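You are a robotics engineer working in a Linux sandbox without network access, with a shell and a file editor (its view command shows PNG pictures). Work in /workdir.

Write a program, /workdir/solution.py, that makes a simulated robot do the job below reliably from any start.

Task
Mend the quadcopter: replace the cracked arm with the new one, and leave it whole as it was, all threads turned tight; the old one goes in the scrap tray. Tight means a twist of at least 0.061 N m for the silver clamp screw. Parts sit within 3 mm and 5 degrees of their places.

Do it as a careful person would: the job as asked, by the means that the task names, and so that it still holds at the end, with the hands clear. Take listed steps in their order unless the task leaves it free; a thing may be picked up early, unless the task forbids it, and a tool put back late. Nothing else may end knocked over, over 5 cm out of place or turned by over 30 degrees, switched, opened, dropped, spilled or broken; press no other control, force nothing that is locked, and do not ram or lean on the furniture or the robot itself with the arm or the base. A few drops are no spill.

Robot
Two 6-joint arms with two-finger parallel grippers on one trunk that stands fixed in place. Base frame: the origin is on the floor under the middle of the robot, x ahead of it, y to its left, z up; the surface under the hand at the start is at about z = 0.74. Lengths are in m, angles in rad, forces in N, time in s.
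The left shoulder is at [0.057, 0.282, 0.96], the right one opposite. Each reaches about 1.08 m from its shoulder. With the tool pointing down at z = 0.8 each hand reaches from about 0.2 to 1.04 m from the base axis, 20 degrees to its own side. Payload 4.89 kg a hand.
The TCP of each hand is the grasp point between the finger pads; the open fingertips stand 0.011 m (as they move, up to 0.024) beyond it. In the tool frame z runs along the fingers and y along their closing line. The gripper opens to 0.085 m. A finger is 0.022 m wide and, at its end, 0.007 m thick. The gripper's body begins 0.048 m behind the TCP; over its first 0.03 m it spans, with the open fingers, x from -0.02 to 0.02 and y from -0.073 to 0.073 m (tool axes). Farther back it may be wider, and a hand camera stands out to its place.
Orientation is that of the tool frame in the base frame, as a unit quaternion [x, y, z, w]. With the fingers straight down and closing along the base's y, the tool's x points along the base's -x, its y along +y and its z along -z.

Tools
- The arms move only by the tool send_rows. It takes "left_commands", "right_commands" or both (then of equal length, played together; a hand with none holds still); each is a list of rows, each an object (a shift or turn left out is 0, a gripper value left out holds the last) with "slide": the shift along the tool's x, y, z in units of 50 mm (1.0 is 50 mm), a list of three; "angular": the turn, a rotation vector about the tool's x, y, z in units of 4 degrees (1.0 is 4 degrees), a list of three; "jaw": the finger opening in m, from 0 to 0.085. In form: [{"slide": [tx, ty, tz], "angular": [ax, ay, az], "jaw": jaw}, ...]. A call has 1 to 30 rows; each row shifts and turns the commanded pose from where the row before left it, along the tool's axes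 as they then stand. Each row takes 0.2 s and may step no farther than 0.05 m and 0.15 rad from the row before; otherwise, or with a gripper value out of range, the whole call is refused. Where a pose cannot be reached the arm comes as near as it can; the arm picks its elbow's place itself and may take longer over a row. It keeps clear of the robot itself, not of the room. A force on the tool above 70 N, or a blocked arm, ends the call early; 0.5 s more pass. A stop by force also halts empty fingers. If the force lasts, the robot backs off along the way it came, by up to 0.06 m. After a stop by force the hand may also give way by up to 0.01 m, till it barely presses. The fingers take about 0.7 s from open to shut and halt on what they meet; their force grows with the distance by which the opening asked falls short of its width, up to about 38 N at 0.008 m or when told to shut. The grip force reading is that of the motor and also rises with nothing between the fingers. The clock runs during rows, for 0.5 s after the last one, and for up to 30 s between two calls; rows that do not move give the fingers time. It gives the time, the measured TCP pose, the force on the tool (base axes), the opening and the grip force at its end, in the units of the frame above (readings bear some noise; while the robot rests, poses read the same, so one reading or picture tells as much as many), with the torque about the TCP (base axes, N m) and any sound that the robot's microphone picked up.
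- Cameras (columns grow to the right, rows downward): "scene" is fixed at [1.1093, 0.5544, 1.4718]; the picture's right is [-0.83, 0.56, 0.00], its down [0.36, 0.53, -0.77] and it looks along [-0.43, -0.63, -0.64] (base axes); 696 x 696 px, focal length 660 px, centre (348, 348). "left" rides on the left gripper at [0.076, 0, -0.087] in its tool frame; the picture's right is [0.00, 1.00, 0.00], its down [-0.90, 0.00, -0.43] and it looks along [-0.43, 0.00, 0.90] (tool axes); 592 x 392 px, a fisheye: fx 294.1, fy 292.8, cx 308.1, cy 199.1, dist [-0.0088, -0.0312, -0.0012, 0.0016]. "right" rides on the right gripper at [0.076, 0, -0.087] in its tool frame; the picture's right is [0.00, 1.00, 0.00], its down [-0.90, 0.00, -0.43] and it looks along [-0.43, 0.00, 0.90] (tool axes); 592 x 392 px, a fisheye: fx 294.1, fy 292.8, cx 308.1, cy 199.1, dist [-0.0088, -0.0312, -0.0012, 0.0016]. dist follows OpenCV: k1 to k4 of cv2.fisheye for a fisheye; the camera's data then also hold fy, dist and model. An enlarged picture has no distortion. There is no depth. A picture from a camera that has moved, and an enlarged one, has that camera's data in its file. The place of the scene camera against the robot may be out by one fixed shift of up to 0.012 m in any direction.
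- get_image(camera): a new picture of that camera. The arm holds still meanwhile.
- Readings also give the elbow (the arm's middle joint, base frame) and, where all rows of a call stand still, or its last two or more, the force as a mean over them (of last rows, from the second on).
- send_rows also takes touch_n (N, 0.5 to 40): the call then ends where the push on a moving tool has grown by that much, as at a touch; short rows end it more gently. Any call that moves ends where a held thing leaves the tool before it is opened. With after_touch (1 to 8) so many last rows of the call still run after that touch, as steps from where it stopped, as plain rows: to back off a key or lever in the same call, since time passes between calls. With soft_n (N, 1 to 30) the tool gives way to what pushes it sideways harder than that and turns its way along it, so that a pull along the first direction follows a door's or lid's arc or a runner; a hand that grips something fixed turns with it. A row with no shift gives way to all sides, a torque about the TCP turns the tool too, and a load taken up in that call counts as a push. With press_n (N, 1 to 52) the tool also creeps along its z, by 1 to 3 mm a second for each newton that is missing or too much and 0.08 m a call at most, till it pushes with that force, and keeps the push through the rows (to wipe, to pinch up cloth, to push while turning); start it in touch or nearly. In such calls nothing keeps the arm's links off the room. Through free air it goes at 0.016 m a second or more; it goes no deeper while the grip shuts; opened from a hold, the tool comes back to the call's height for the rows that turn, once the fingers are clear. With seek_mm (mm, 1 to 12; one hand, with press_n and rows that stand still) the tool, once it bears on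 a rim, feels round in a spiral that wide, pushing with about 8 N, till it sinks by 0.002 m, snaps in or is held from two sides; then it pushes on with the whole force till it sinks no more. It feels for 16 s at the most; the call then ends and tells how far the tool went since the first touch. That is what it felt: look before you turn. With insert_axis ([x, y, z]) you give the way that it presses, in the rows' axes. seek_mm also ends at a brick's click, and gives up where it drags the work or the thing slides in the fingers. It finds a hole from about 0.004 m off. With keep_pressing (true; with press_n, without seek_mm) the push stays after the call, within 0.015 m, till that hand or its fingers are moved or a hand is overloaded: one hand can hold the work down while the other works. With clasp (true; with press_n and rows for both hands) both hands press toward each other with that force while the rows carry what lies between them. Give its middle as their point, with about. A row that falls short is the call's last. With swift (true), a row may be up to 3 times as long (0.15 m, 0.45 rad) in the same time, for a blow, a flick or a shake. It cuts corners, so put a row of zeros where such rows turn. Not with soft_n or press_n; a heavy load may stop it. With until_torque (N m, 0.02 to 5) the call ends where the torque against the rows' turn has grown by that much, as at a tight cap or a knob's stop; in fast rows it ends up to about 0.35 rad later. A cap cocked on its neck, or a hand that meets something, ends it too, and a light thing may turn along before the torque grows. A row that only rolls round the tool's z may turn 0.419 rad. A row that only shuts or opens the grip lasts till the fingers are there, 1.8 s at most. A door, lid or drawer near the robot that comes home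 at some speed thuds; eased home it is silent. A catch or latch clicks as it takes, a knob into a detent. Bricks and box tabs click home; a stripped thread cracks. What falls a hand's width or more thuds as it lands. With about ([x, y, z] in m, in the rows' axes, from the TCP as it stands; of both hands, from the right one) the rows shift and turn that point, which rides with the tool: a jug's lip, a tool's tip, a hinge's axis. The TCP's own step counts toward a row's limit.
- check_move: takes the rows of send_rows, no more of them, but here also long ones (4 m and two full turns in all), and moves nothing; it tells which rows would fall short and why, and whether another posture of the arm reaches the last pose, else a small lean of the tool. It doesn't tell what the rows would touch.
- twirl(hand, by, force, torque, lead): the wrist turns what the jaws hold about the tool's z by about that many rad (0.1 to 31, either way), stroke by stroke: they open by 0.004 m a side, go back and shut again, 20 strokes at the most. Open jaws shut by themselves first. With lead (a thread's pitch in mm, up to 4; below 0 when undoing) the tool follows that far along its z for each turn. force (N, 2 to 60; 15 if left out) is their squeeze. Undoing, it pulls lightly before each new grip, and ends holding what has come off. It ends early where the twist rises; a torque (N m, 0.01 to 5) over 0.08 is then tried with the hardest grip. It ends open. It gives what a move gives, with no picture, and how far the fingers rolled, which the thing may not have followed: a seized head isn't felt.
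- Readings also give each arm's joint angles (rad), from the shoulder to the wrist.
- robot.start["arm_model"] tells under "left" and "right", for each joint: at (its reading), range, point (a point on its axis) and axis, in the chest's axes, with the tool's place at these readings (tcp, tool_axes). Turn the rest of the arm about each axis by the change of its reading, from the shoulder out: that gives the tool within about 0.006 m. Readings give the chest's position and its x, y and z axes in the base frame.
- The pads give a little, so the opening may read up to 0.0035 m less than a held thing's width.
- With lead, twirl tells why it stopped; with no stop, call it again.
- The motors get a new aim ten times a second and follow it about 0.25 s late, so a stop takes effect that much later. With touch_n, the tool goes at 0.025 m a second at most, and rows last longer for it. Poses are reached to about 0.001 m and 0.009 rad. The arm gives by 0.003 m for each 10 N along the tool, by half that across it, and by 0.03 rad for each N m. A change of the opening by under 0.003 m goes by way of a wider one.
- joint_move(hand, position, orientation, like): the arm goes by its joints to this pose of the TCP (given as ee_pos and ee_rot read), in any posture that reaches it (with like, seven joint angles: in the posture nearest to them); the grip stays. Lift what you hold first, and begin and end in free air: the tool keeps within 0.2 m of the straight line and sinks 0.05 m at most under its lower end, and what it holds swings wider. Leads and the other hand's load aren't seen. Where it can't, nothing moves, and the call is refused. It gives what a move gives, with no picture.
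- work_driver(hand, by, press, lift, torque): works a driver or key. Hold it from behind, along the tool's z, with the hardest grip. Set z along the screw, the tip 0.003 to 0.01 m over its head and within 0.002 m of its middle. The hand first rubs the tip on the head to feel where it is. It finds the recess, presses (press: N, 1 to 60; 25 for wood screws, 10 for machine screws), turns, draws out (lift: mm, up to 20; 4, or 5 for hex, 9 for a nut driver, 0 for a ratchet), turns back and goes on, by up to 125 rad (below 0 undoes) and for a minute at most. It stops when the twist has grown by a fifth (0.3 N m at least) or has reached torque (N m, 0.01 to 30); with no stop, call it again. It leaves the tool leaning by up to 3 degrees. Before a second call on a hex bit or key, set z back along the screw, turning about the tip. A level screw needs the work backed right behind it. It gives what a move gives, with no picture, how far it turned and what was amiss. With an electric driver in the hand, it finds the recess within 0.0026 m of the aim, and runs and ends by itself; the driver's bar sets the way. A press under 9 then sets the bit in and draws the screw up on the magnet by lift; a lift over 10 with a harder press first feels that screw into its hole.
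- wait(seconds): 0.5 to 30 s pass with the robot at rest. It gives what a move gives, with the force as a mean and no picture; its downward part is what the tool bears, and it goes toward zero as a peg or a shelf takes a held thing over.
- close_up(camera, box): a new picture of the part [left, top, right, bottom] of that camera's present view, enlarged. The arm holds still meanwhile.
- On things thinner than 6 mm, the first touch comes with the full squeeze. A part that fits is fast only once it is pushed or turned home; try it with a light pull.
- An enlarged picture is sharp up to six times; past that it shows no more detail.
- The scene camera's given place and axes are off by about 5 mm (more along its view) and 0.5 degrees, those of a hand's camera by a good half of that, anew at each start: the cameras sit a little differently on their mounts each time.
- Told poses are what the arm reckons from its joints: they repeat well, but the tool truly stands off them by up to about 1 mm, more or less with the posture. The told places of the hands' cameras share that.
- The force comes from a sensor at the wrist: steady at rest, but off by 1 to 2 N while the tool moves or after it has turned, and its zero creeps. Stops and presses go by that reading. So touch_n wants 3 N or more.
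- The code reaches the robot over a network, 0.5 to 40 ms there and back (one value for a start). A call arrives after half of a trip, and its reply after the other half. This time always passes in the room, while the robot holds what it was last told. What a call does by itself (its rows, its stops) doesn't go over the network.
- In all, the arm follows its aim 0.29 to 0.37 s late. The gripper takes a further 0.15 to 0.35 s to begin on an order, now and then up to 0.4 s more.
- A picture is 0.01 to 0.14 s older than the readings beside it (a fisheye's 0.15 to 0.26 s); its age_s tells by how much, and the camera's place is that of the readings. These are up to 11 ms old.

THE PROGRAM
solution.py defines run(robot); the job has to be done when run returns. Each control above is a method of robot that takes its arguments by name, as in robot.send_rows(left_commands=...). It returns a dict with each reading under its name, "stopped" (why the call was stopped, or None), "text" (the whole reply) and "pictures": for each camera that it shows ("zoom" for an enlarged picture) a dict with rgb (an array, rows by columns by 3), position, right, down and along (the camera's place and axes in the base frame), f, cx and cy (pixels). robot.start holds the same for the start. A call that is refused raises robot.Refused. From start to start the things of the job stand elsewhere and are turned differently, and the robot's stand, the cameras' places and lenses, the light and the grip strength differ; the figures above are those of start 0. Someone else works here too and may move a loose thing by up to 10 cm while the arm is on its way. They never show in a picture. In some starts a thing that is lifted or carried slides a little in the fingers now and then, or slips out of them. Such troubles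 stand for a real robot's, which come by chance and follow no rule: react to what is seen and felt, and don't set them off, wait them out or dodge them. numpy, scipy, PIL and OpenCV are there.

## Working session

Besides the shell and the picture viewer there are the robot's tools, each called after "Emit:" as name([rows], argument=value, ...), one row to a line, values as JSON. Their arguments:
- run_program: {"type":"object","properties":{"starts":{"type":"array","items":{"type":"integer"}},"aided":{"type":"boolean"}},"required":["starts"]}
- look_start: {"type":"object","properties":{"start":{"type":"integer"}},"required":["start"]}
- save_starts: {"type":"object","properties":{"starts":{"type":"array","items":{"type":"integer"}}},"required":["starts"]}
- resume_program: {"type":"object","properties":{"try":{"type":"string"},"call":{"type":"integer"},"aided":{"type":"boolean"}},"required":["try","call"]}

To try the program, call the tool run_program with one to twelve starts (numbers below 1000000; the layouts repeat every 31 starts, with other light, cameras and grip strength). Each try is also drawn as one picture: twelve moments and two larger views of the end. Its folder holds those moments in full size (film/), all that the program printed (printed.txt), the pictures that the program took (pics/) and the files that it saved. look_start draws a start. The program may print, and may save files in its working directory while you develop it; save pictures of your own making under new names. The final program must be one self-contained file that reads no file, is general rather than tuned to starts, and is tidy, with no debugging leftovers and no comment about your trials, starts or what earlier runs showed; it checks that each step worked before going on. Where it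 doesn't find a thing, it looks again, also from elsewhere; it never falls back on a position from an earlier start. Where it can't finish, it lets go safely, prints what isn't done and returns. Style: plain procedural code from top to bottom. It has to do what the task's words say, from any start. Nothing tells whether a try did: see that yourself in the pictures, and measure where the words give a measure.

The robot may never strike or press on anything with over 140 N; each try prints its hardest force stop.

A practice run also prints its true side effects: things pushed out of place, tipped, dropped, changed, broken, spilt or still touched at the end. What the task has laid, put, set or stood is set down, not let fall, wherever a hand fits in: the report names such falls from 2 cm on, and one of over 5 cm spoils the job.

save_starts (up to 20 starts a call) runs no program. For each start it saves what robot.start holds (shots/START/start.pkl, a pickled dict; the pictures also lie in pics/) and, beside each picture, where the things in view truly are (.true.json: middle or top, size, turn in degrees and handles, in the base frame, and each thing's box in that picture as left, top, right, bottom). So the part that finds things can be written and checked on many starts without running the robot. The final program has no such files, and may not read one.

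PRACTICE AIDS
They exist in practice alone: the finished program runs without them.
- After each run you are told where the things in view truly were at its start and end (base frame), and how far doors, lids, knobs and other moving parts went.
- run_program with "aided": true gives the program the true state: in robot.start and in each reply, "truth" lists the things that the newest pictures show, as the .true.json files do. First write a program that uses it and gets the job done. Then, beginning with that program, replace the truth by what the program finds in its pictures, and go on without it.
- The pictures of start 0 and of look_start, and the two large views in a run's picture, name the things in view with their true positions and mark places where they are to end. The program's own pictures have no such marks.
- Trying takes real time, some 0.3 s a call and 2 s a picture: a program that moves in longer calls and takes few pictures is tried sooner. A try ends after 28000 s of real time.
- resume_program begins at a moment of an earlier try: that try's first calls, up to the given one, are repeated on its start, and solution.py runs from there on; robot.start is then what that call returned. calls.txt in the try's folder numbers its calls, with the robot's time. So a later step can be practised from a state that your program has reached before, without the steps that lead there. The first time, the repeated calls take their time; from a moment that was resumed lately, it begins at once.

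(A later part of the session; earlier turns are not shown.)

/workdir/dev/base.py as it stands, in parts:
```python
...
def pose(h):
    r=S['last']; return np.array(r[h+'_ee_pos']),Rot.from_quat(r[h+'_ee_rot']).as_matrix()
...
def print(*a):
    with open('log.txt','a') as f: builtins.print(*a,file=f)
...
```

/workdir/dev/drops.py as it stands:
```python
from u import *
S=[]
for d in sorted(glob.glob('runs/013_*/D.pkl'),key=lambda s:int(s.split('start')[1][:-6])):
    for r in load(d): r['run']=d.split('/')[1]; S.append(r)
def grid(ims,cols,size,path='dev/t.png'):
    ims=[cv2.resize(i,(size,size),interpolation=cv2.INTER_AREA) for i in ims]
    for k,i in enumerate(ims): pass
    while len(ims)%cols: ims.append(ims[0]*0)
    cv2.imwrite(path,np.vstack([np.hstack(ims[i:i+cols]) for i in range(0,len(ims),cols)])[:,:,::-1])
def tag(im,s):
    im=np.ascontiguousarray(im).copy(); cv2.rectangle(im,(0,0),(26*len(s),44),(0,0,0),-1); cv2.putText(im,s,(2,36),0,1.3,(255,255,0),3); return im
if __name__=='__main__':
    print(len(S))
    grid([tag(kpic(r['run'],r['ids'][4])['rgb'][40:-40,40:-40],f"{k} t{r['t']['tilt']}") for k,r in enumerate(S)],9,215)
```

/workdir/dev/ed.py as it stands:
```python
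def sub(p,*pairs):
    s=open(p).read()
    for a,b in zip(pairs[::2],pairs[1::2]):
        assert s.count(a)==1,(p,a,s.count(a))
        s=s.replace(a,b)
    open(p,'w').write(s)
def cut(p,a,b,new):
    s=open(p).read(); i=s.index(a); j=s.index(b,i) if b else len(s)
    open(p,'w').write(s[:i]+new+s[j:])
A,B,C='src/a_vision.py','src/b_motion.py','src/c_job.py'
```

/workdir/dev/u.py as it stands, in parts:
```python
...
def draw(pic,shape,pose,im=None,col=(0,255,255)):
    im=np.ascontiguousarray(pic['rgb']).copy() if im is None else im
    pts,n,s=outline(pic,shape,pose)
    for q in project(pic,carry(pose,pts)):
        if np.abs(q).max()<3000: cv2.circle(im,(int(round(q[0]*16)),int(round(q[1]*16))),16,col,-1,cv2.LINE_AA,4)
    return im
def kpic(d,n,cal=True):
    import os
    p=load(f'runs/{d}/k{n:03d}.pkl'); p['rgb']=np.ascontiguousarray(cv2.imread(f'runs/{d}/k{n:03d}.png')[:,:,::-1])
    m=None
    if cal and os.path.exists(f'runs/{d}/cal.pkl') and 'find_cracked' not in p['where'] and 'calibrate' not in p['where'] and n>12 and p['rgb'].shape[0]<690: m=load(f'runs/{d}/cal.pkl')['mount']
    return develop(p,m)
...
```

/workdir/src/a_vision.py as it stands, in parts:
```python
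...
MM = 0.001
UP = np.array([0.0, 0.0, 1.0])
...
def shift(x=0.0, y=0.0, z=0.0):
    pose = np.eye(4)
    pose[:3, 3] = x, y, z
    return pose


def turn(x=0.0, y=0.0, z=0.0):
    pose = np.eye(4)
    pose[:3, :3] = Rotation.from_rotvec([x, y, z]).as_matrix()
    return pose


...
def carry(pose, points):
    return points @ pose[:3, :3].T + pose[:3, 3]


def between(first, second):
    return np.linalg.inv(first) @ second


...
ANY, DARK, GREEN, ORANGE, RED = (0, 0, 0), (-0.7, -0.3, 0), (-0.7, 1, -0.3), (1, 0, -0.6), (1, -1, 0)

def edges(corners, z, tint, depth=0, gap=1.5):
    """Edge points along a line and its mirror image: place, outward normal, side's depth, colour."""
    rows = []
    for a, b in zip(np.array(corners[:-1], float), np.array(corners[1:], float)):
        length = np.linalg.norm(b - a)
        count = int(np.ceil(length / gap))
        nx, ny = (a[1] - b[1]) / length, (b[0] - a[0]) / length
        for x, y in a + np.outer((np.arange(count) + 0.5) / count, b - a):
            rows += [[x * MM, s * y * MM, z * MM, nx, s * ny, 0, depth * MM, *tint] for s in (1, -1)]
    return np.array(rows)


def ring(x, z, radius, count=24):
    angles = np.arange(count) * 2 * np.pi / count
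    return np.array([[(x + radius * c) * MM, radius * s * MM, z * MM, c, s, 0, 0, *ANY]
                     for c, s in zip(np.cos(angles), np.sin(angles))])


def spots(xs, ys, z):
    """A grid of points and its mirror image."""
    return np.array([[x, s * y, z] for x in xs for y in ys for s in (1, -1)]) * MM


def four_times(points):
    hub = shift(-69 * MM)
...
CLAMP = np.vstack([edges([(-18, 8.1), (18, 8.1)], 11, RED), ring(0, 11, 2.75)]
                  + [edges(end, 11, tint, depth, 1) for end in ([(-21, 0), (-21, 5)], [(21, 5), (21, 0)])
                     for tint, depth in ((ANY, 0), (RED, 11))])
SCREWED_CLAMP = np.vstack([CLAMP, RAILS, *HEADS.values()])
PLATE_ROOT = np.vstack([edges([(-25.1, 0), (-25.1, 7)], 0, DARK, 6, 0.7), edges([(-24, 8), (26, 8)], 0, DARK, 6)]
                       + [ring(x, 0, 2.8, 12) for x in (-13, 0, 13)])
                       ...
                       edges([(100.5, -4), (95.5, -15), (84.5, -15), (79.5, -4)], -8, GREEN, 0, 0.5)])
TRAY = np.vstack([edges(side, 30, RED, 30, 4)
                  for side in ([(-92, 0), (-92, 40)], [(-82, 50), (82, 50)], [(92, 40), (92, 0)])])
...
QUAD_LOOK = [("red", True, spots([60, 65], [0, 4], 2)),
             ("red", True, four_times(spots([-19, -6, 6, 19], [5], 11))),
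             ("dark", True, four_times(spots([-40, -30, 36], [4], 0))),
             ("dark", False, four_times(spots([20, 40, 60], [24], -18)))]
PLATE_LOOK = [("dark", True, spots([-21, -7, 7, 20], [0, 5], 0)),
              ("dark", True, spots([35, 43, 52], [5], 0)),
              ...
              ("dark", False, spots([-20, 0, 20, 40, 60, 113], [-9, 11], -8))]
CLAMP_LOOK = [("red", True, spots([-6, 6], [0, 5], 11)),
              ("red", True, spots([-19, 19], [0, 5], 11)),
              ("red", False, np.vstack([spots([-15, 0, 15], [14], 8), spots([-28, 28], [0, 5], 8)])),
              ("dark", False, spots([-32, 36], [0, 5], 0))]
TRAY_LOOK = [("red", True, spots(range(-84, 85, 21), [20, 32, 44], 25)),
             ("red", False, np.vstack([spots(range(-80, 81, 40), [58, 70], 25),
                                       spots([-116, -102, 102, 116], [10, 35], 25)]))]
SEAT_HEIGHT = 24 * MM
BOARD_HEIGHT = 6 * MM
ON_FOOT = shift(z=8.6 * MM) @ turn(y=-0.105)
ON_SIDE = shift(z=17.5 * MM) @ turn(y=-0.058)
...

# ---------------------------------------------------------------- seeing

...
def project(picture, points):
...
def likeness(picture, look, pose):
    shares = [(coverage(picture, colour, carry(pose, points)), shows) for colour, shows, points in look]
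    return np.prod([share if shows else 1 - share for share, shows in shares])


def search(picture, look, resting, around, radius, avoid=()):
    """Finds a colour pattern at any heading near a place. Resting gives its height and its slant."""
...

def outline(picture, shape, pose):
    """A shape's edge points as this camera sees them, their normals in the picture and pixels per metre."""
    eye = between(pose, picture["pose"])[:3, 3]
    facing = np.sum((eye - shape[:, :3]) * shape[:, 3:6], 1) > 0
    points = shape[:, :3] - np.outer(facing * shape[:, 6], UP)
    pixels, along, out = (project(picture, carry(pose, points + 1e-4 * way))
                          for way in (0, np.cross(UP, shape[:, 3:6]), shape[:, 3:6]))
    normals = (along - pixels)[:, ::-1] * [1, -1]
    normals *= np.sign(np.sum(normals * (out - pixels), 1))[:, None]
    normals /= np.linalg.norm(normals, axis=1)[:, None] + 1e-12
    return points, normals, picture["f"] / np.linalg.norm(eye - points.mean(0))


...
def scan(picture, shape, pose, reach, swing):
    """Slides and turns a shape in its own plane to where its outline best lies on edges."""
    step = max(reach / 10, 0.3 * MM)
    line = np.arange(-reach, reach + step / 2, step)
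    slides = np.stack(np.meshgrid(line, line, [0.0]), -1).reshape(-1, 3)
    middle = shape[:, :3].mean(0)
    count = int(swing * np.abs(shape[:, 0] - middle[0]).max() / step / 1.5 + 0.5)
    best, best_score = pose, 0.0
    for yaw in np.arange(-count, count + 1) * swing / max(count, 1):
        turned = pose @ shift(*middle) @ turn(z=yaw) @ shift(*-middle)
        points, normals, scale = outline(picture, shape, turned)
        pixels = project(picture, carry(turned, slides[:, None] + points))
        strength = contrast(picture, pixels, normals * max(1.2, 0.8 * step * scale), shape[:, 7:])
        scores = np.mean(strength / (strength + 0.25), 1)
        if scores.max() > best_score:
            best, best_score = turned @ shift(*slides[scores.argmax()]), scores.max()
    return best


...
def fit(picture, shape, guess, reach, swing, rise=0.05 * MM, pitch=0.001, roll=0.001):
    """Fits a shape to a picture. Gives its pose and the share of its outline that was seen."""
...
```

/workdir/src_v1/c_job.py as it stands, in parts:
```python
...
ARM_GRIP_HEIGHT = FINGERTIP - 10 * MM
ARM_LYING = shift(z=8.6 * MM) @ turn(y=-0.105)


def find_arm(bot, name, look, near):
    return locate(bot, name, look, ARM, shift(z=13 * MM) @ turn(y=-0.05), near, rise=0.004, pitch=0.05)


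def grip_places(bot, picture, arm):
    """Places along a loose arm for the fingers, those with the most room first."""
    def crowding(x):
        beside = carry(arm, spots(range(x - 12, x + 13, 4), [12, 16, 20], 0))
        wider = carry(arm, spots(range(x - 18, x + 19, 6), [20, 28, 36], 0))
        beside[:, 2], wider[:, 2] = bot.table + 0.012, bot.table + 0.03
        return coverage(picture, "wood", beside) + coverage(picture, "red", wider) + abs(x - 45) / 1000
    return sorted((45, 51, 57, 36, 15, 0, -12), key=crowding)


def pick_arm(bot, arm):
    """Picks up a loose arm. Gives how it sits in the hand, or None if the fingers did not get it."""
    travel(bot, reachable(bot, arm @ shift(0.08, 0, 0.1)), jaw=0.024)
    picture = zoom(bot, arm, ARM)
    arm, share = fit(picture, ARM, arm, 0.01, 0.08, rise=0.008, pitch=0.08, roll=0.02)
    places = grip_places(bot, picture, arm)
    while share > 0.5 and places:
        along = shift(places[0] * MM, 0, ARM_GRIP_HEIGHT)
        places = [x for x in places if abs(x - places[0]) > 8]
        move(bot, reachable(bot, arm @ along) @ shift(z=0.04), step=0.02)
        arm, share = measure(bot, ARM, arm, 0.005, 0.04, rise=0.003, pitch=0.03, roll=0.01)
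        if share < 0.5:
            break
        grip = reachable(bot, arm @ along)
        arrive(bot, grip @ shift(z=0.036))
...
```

View /workdir/dev/t.png

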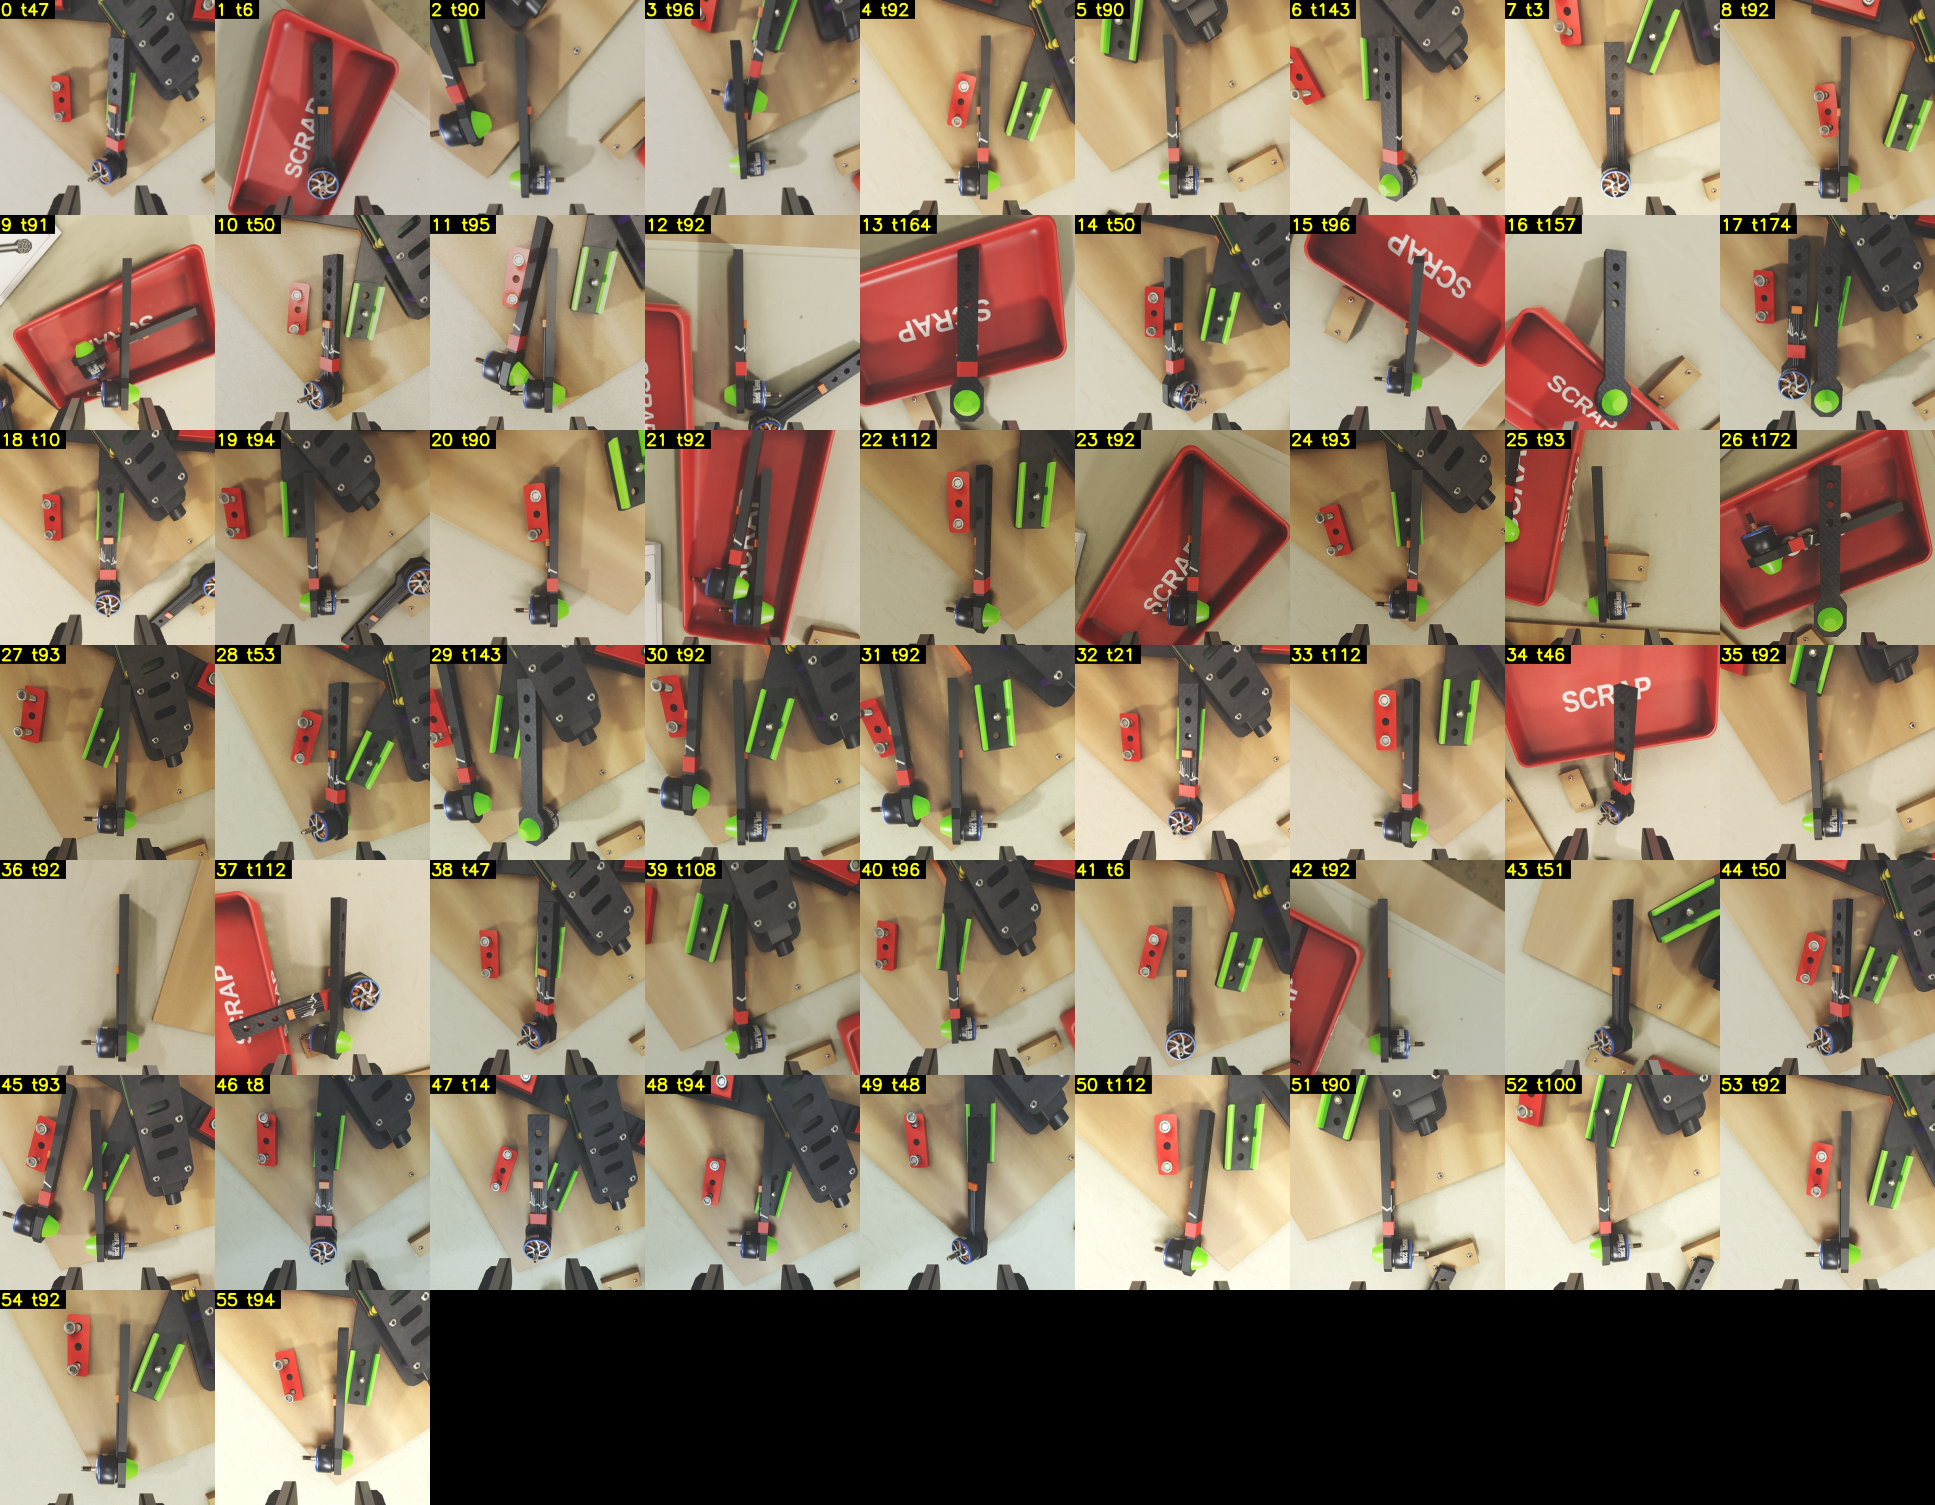

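```bash
cd /workdir; python - <<'E'
import sys; sys.path.insert(0,'dev')
from ed import *
cut(A,'def edges(','def spots(','''def edges(corners, z, tint, depth=0, gap=1.5):
    """Edge points along a line and its mirror image: place, outward normal, up, the side's depth, colour."""
    rows = []
    for a, b in zip(np.array(corners[:-1], float), np.array(corners[1:], float)):
        length = np.linalg.norm(b - a)
        count = int(np.ceil(length / gap))
        nx, ny = (a[1] - b[1]) / length, (b[0] - a[0]) / length
        for x, y in a + np.outer((np.arange(count) + 0.5) / count, b - a):
            rows += [[x * MM, s * y * MM, z * MM, nx, s * ny, 0, *UP, depth * MM, *tint] for s in (1, -1)]
    return np.array(rows)


def ring(x, z, radius, count=24, tint=ANY, depth=0):
    angles = np.arange(count) * 2 * np.pi / count
    return np.array([[(x + radius * c) * MM, radius * s * MM, z * MM, c, s, 0, *UP, depth * MM, *tint]
                     for c, s in zip(np.cos(angles), np.sin(angles))])


def placed(pose, shape):
    return np.c_[carry(pose, shape[:, :3]), shape[:, 3:6] @ pose[:3, :3].T, shape[:, 6:9] @ pose[:3, :3].T,
                 shape[:, 9:]]


''')
cut(A,'PLATE_ROOT = ','TRAY = np','''ROOT = np.vstack([edges([(-25.1, 0), (-25.1, 7)], 0, DARK, 6, 0.7), edges([(-24, 8), (26, 8)], 0, DARK, 6)])
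NECK = edges([(26, 8), (70, 8), (77.7, 13.6)], 0, DARK, 6)
PLUG = edges([(24, 0), (24, 4.7), (30.3, 4.7), (30.3, 0)], 2.7, ORANGE, 2.7, 0.8)
MOTOR = ring(90, 18, 14, 48, DARK, 16)
FOOT = np.vstack([ring(90, -6.5, 10.5, 32, GREEN), ring(90, -17.5, 5.5, 16, GREEN, 0.5)])
PROFILE = placed(turn(x=np.pi / 2), np.vstack([
    edges([(70, -6), (-25, -6), (-25, 0), (23, 0)], 8, DARK, 16, 1),
    edges([(24, 0), (24, 2.7), (30.3, 2.7), (30.3, 0)], 4.7, ORANGE, 9.4, 0.4),
    edges([(31, 1.6), (76, 1.6), (76, 18), (104, 18), (104, 3)], 0, DARK, 0, 1),
    edges([(100.5, -7), (95.5, -18), (84.5, -18), (79.5, -7)], 0, GREEN, 0, 0.5)])[::2])
ARM_ROOT = np.vstack([ROOT, PLUG] + [ring(x, 0, 2.8, 12) for x in (-13, 0, 13)])
ARM = np.vstack([ARM_ROOT, NECK, ring(90, 18.7, 12.3, 32)])
''')
cut(A,'PLATE_LOOK = ','CLAMP_LOOK = ','')
cut(A,'ON_FOOT = ','# ---------------------------------------------------------------- seeing','''ARM_LYING = shift(z=8.6 * MM) @ turn(y=-0.105)


def way(look, shape, resting, tilt=None):
    """A way for a thing to lie: its colours, its outline, its pose over the table and how it is rolled."""
    return SimpleNamespace(look=look, shape=shape, resting=resting, tilt=tilt)


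def arm_way(band, degrees):
    """An arm that is rolled about its length. The band is its colour where the cracked one has tape."""
    tilt = shift(z=-3 * MM) @ turn(x=np.radians(degrees)) @ shift(z=3 * MM)
    plug, foot = ("orange", spots([26, 28], [0, 2], 2.7)), ("green", spots([87, 93], [0, 3], -13))
    mark, shape = {0: (plug, ARM), 48: (plug, np.vstack([ARM_ROOT, NECK, MOTOR])), 93: (foot, PROFILE)}.get(
        abs(degrees), (foot, np.vstack([ROOT, NECK, FOOT])))
    body = [mark, ("dark", np.vstack([spots([73], [0, 5], -3), spots([78, 102], [5, 11], -3)])),
            (band, spots([60, 65], [4], -3)),
            ("dark", spots([-21, -7, 7, 20], [0, 5], -3)), ("dark", spots([35, 43, 52], [5], -3))]
    beside = np.vstack([spots([10, 30, 40, 50, 60], [15], -3), spots([115], [0, 8], -3)])
    look = [(colour, True, carry(tilt, points)) for colour, points in body] + [("dark", False, beside)]
    return way(look, placed(tilt, shape), shift(z=(20 if degrees else 13) * MM) @ turn(y=-0.05), tilt)


ROLLS = (0, 48, -48, 93, -93, 140, -140, 180)
WAYS = {"quadcopter": [way(QUAD_LOOK, SCREWED_CLAMP, shift(z=SEAT_HEIGHT))],
        "clamp": [way(CLAMP_LOOK, CLAMP, np.eye(4))],
        "scrap tray": [way(TRAY_LOOK, TRAY, np.eye(4))],
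        "cracked arm": [arm_way("red", degrees) for degrees in ROLLS],
        "new arm": [arm_way("dark", degrees) for degrees in ROLLS]}


''')
cut(A,'def outline(','    normals = (along','''def outline(picture, shape, pose):
    """A shape's edge points as this camera sees them, their normals in the picture and pixels per metre."""
    eye = between(pose, picture["pose"])[:3, 3]
    tops, sideways, up, depth = np.split(shape[:, :10], [3, 6, 9], 1)
    low = (np.sum((eye - tops) * sideways, 1) * np.sum((eye - tops) * up, 1) > 0)[:, None]
    points = tops - low * depth * up
    pixels, along, out = (project(picture, carry(pose, points + 1e-4 * step))
                          for step in (0, np.cross(up, sideways), sideways + np.sign(depth) * (1 - 2 * low) * up))
''')
s=open(A).read().replace('shape[:, 7:]','shape[:, 10:]'); open(A,'w').write(s)
E
cat > dev/t_drop.py <<'E'
from drops import *
import a_vision as V
from multiprocessing import Pool
def err(r,P,w):
    A=P@w.tilt; t=r['t']; T=shift(*t['centre'])@turn(z=np.radians(t['yaw']))
    d=between(T,A@shift(0.041,0,0.008)); return np.r_[d[:3,3]*1e3,np.degrees(np.arctan2(d[1,0],d[0,0])),np.degrees(np.arccos(A[2,2]))-t['tilt']].round(0)
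def job(k):
    r=S[k]; p=[kpic(r['run'],i) for i in r['ids']]; seen=[]; t0=time.time()
    for ro,w in zip(ROLLS,WAYS[r['name']]):
        T=search(p[1],w.look,shift(z=r['table'])@w.resting,r['t']['centre'],0.2,r['avoid'])
        if T is not None: seen.append((likeness(p[1],w.look,T),T,w,ro))
    seen.sort(key=lambda s:-s[0]); F=[]
    for L,T,w,ro in seen:
        P,s=fit(p[2],w.shape,T,0.012,0.15,rise=0.006,pitch=0.08); F.append((s*likeness(p[1],w.look,P),s,P,w,ro))
    if not F: return f'{k} none',None,None
    sc,s,P,w,ro=max(F,key=lambda f:f[0])
    out=f"{k} t{r['t']['tilt']} search {seen[0][3]} {seen[0][0]:.2f} {err(r,*seen[0][1:3])} fit {ro} {sc:.2f} {s:.2f} {err(r,P,w)}"
    return out,(P,ROLLS.index(ro)),tag(draw(p[2],w.shape,P)[90:-90,90:-90],str(k))
if __name__=='__main__':
    cv2.setNumThreads(1)
    R=Pool(2).map(job,range(len(S)))
    for o in R: print(' '.join(o[0].replace('.  ',' ').replace('. ',' ').split()))
    pickle.dump([o[1] for o in R],open('dev/coarse.pkl','wb'))
    grid([o[2] for o in R if o[2] is not None],9,215)
E
time OMP_NUM_THREADS=1 python dev/t_drop.py
```

```text
0 t47 search 48 0.63 [ -2 4 -12 -3 1.] fit 48 0.09 0.28 [ -6 4 -19 -4 1.]
1 t6 search 48 0.93 [-1 -2 1 0 42.] fit 0 0.61 0.84 [ 0 1 1 -0 -1.]
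2 t90 search -93 0.93 [-3 1 4 5 3.] fit -93 0.44 0.73 [4 0 9 1 3.]
3 t96 search -93 0.90 [ -7 1 -17 1 -3.] fit -93 0.52 0.62 [ -2 3 -23 -1 -3.]
4 t92 search 93 0.79 [ 2 -1 0 -2 1.] fit 93 0.50 0.62 [ 2 -0 3 -0 1.]
5 t90 search -93 0.61 [1 0 4 2 3.] fit -93 0.38 0.65 [ 3 -3 12 -0 3.]
6 t143 search -93 0.92 [ -1 4 -5 6 -50.] fit -140 0.28 0.40 [ 2 0 -11 -1 -3.]
7 t3 search -48 0.58 [ 1 4 2 -2 45.] fit 0 0.47 0.89 [ 1 -2 2 -0 2.]
8 t92 search 93 0.99 [ 2 -1 1 -2 1.] fit 93 0.71 0.71 [ 3 -1 5 -0 1.]
9 t91 search 93 0.80 [ -4 -6 -23 -1 2.] fit 93 0.38 0.55 [3 3 1 0 2.]
10 t50 search 48 0.79 [ 0 2 1 0 -2.] fit 48 0.55 0.70 [ 1 0 6 -1 -2.]
11 t95 search 93 0.81 [ 5 2 1 0 -2.] fit 93 0.51 0.62 [ 2 1 -0 0 -2.]
12 t92 search -93 0.73 [-0 -1 6 -3 1.] fit -93 0.38 0.54 [-1 0 9 -1 1.]
13 t164 search -93 0.68 [-10 14 4 3 -71.] fit 180 0.38 0.54 [-8 -0 -2 -3 12.]
14 t50 search -48 0.85 [-1 2 1 0 -2.] fit -48 0.40 0.48 [-0 1 3 -0 -2.]
15 t96 search 93 0.97 [ -6 3 -15 -3 -3.] fit 93 0.43 0.44 [-2 2 -9 -2 -3.]
16 t157 search -93 0.74 [ -2 15 4 5 -64.] fit 180 0.52 0.70 [-2 1 1 -1 20.]
17 t174 search 93 0.67 [ -7 -7 -9 -12 -81.] fit 180 0.20 0.36 [ -2 2 -12 -0 1.]
18 t10 search -48 0.52 [ -4 7 -14 1 38.] fit 0 0.12 0.33 [-5 -1 -6 -1 -3.]
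19 t94 search -93 0.73 [ -2 2 -11 3 -1.] fit -93 0.27 0.49 [ -1 -1 -12 -0 -1.]
20 t90 search 93 0.83 [ 1 -0 5 0 3.] fit 93 0.40 0.49 [ 2 -1 5 -1 3.]
21 t92 search 93 0.83 [ 4 -0 3 -1 1.] fit 93 0.28 0.46 [-1 6 12 -0 1.]
22 t112 search 93 0.91 [ 1 1 4 -0 -19.] fit 93 0.21 0.26 [ 2 2 2 -1 -19.]
23 t92 search 93 0.87 [-2 2 2 -3 1.] fit 93 0.43 0.53 [-2 7 14 -2 1.]
24 t93 search 93 0.88 [ 0 2 -11 -3 -0.] fit 93 0.33 0.39 [ 1 3 -7 -2 -0.]
25 t93 search -93 0.97 [-3 -2 -4 3 -0.] fit -93 0.50 0.53 [-1 -1 -1 0 0.]
26 t172 search -93 0.82 [ -4 13 -1 4 -79.] fit 180 0.58 0.71 [ 1 2 2 -0 -0.]
27 t93 search 93 0.86 [ 2 3 -11 -2 -0.] fit 93 0.45 0.53 [ 2 2 -6 -2 -0.]
28 t53 search 48 0.77 [ 3 1 2 1 -5.] fit 48 0.50 0.62 [ 2 1 6 -1 -5.]
29 t143 search -93 0.80 [ -1 8 -6 7 -50.] fit 180 0.23 0.33 [ 3 -4 -14 -0 33.]
30 t92 search -93 0.94 [ 3 -0 0 1 1.] fit -93 0.46 0.53 [ 4 -0 9 -0 1.]
31 t92 search -93 0.96 [-0 2 0 -0 1.] fit -93 0.61 0.64 [ 4 0 13 0 1.]
32 t21 search 48 0.62 [ -2 0 -11 -3 27.] fit 48 0.19 0.37 [ -4 -1 -12 -1 27.]
33 t112 search 93 0.90 [ -1 -1 5 -1 -19.] fit 93 0.28 0.37 [ 1 3 -0 1 -19.]
34 t46 search 48 0.62 [ -7 -1 -15 -0 2.] fit 48 0.15 0.33 [ -9 -1 -17 2 2.]
35 t92 search -93 1.00 [-3 2 -0 2 1.] fit -93 0.42 0.42 [ 2 0 5 -0 1.]
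36 t92 search 93 1.00 [ 1 -2 7 -2 1.] fit 93 0.42 0.42 [ 1 -2 10 0 1.]
37 t112 search 93 0.69 [ -4 -3 -9 -4 -19.] fit 180 0.26 0.41 [ -1 10 -18 1 66.]
38 t47 search 48 0.75 [ -4 4 -10 -4 1.] fit 48 0.22 0.36 [-4 1 -4 -0 1.]
39 t108 search -93 0.90 [ -1 1 -1 1 -15.] fit -93 0.26 0.37 [ 0 1 -9 0 -15.]
40 t96 search -93 0.77 [ -4 3 -19 0 -3.] fit -93 0.07 0.31 [ -3 -3 -20 3 -3.]
41 t6 search -48 0.87 [ 0 6 -1 -3 42.] fit 0 0.59 0.87 [ 1 -0 2 -0 -1.]
42 t92 search -93 0.99 [2 2 6 1 1.] fit -140 0.49 0.60 [ 2 -3 1 -0 48.]
43 t51 search 48 0.88 [ 2 -0 4 -3 -3.] fit 48 0.66 0.81 [ 0 0 6 -1 -3.]
44 t50 search 48 0.85 [ 0 -0 1 -1 -2.] fit 48 0.55 0.69 [ 0 -1 6 -0 -2.]
45 t93 search -93 0.95 [ 2 3 -12 -2 -0.] fit -93 0.26 0.29 [-1 -1 -4 -1 0.]
46 t8 search -48 0.37 [ -1 6 -13 -3 40.] fit -48 0.12 0.32 [ -1 5 -12 -5 40.]
47 t14 search -48 0.22 [ -3 7 -17 -2 34.] fit 0 0.06 0.34 [ -3 2 -17 -4 -12.]
48 t94 search 93 0.75 [ 3 4 -15 -6 -1.] fit 93 0.13 0.32 [ 1 1 -18 0 -1.]
49 t48 search 48 0.87 [-1 -2 -8 -4 0.] fit 48 0.47 0.64 [ 1 -1 4 -1 0.]
50 t112 search 93 0.90 [ -2 2 4 -2 -19.] fit 93 0.34 0.42 [ 1 -1 5 2 -19.]
51 t90 search -93 0.89 [-1 2 4 1 3.] fit -93 0.50 0.64 [ 1 -0 7 -0 3.]
52 t100 search -93 0.84 [-2 4 -5 2 -7.] fit -93 0.25 0.38 [ -1 0 -12 -1 -7.]
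53 t92 search 93 0.99 [-2 -0 0 0 1.] fit 93 0.51 0.51 [ 2 -2 8 -0 1.]
54 t92 search 93 0.97 [-1 -0 0 -1 1.] fit 93 0.70 0.73 [-0 1 -2 0 1.]
55 t94 search 93 0.85 [ -3 0 -14 -4 -1.] fit 93 0.46 0.55 [-0 1 -6 -2 -1.]
real	1m14.738s
user	2m17.885s
sys	0m3.710s
```

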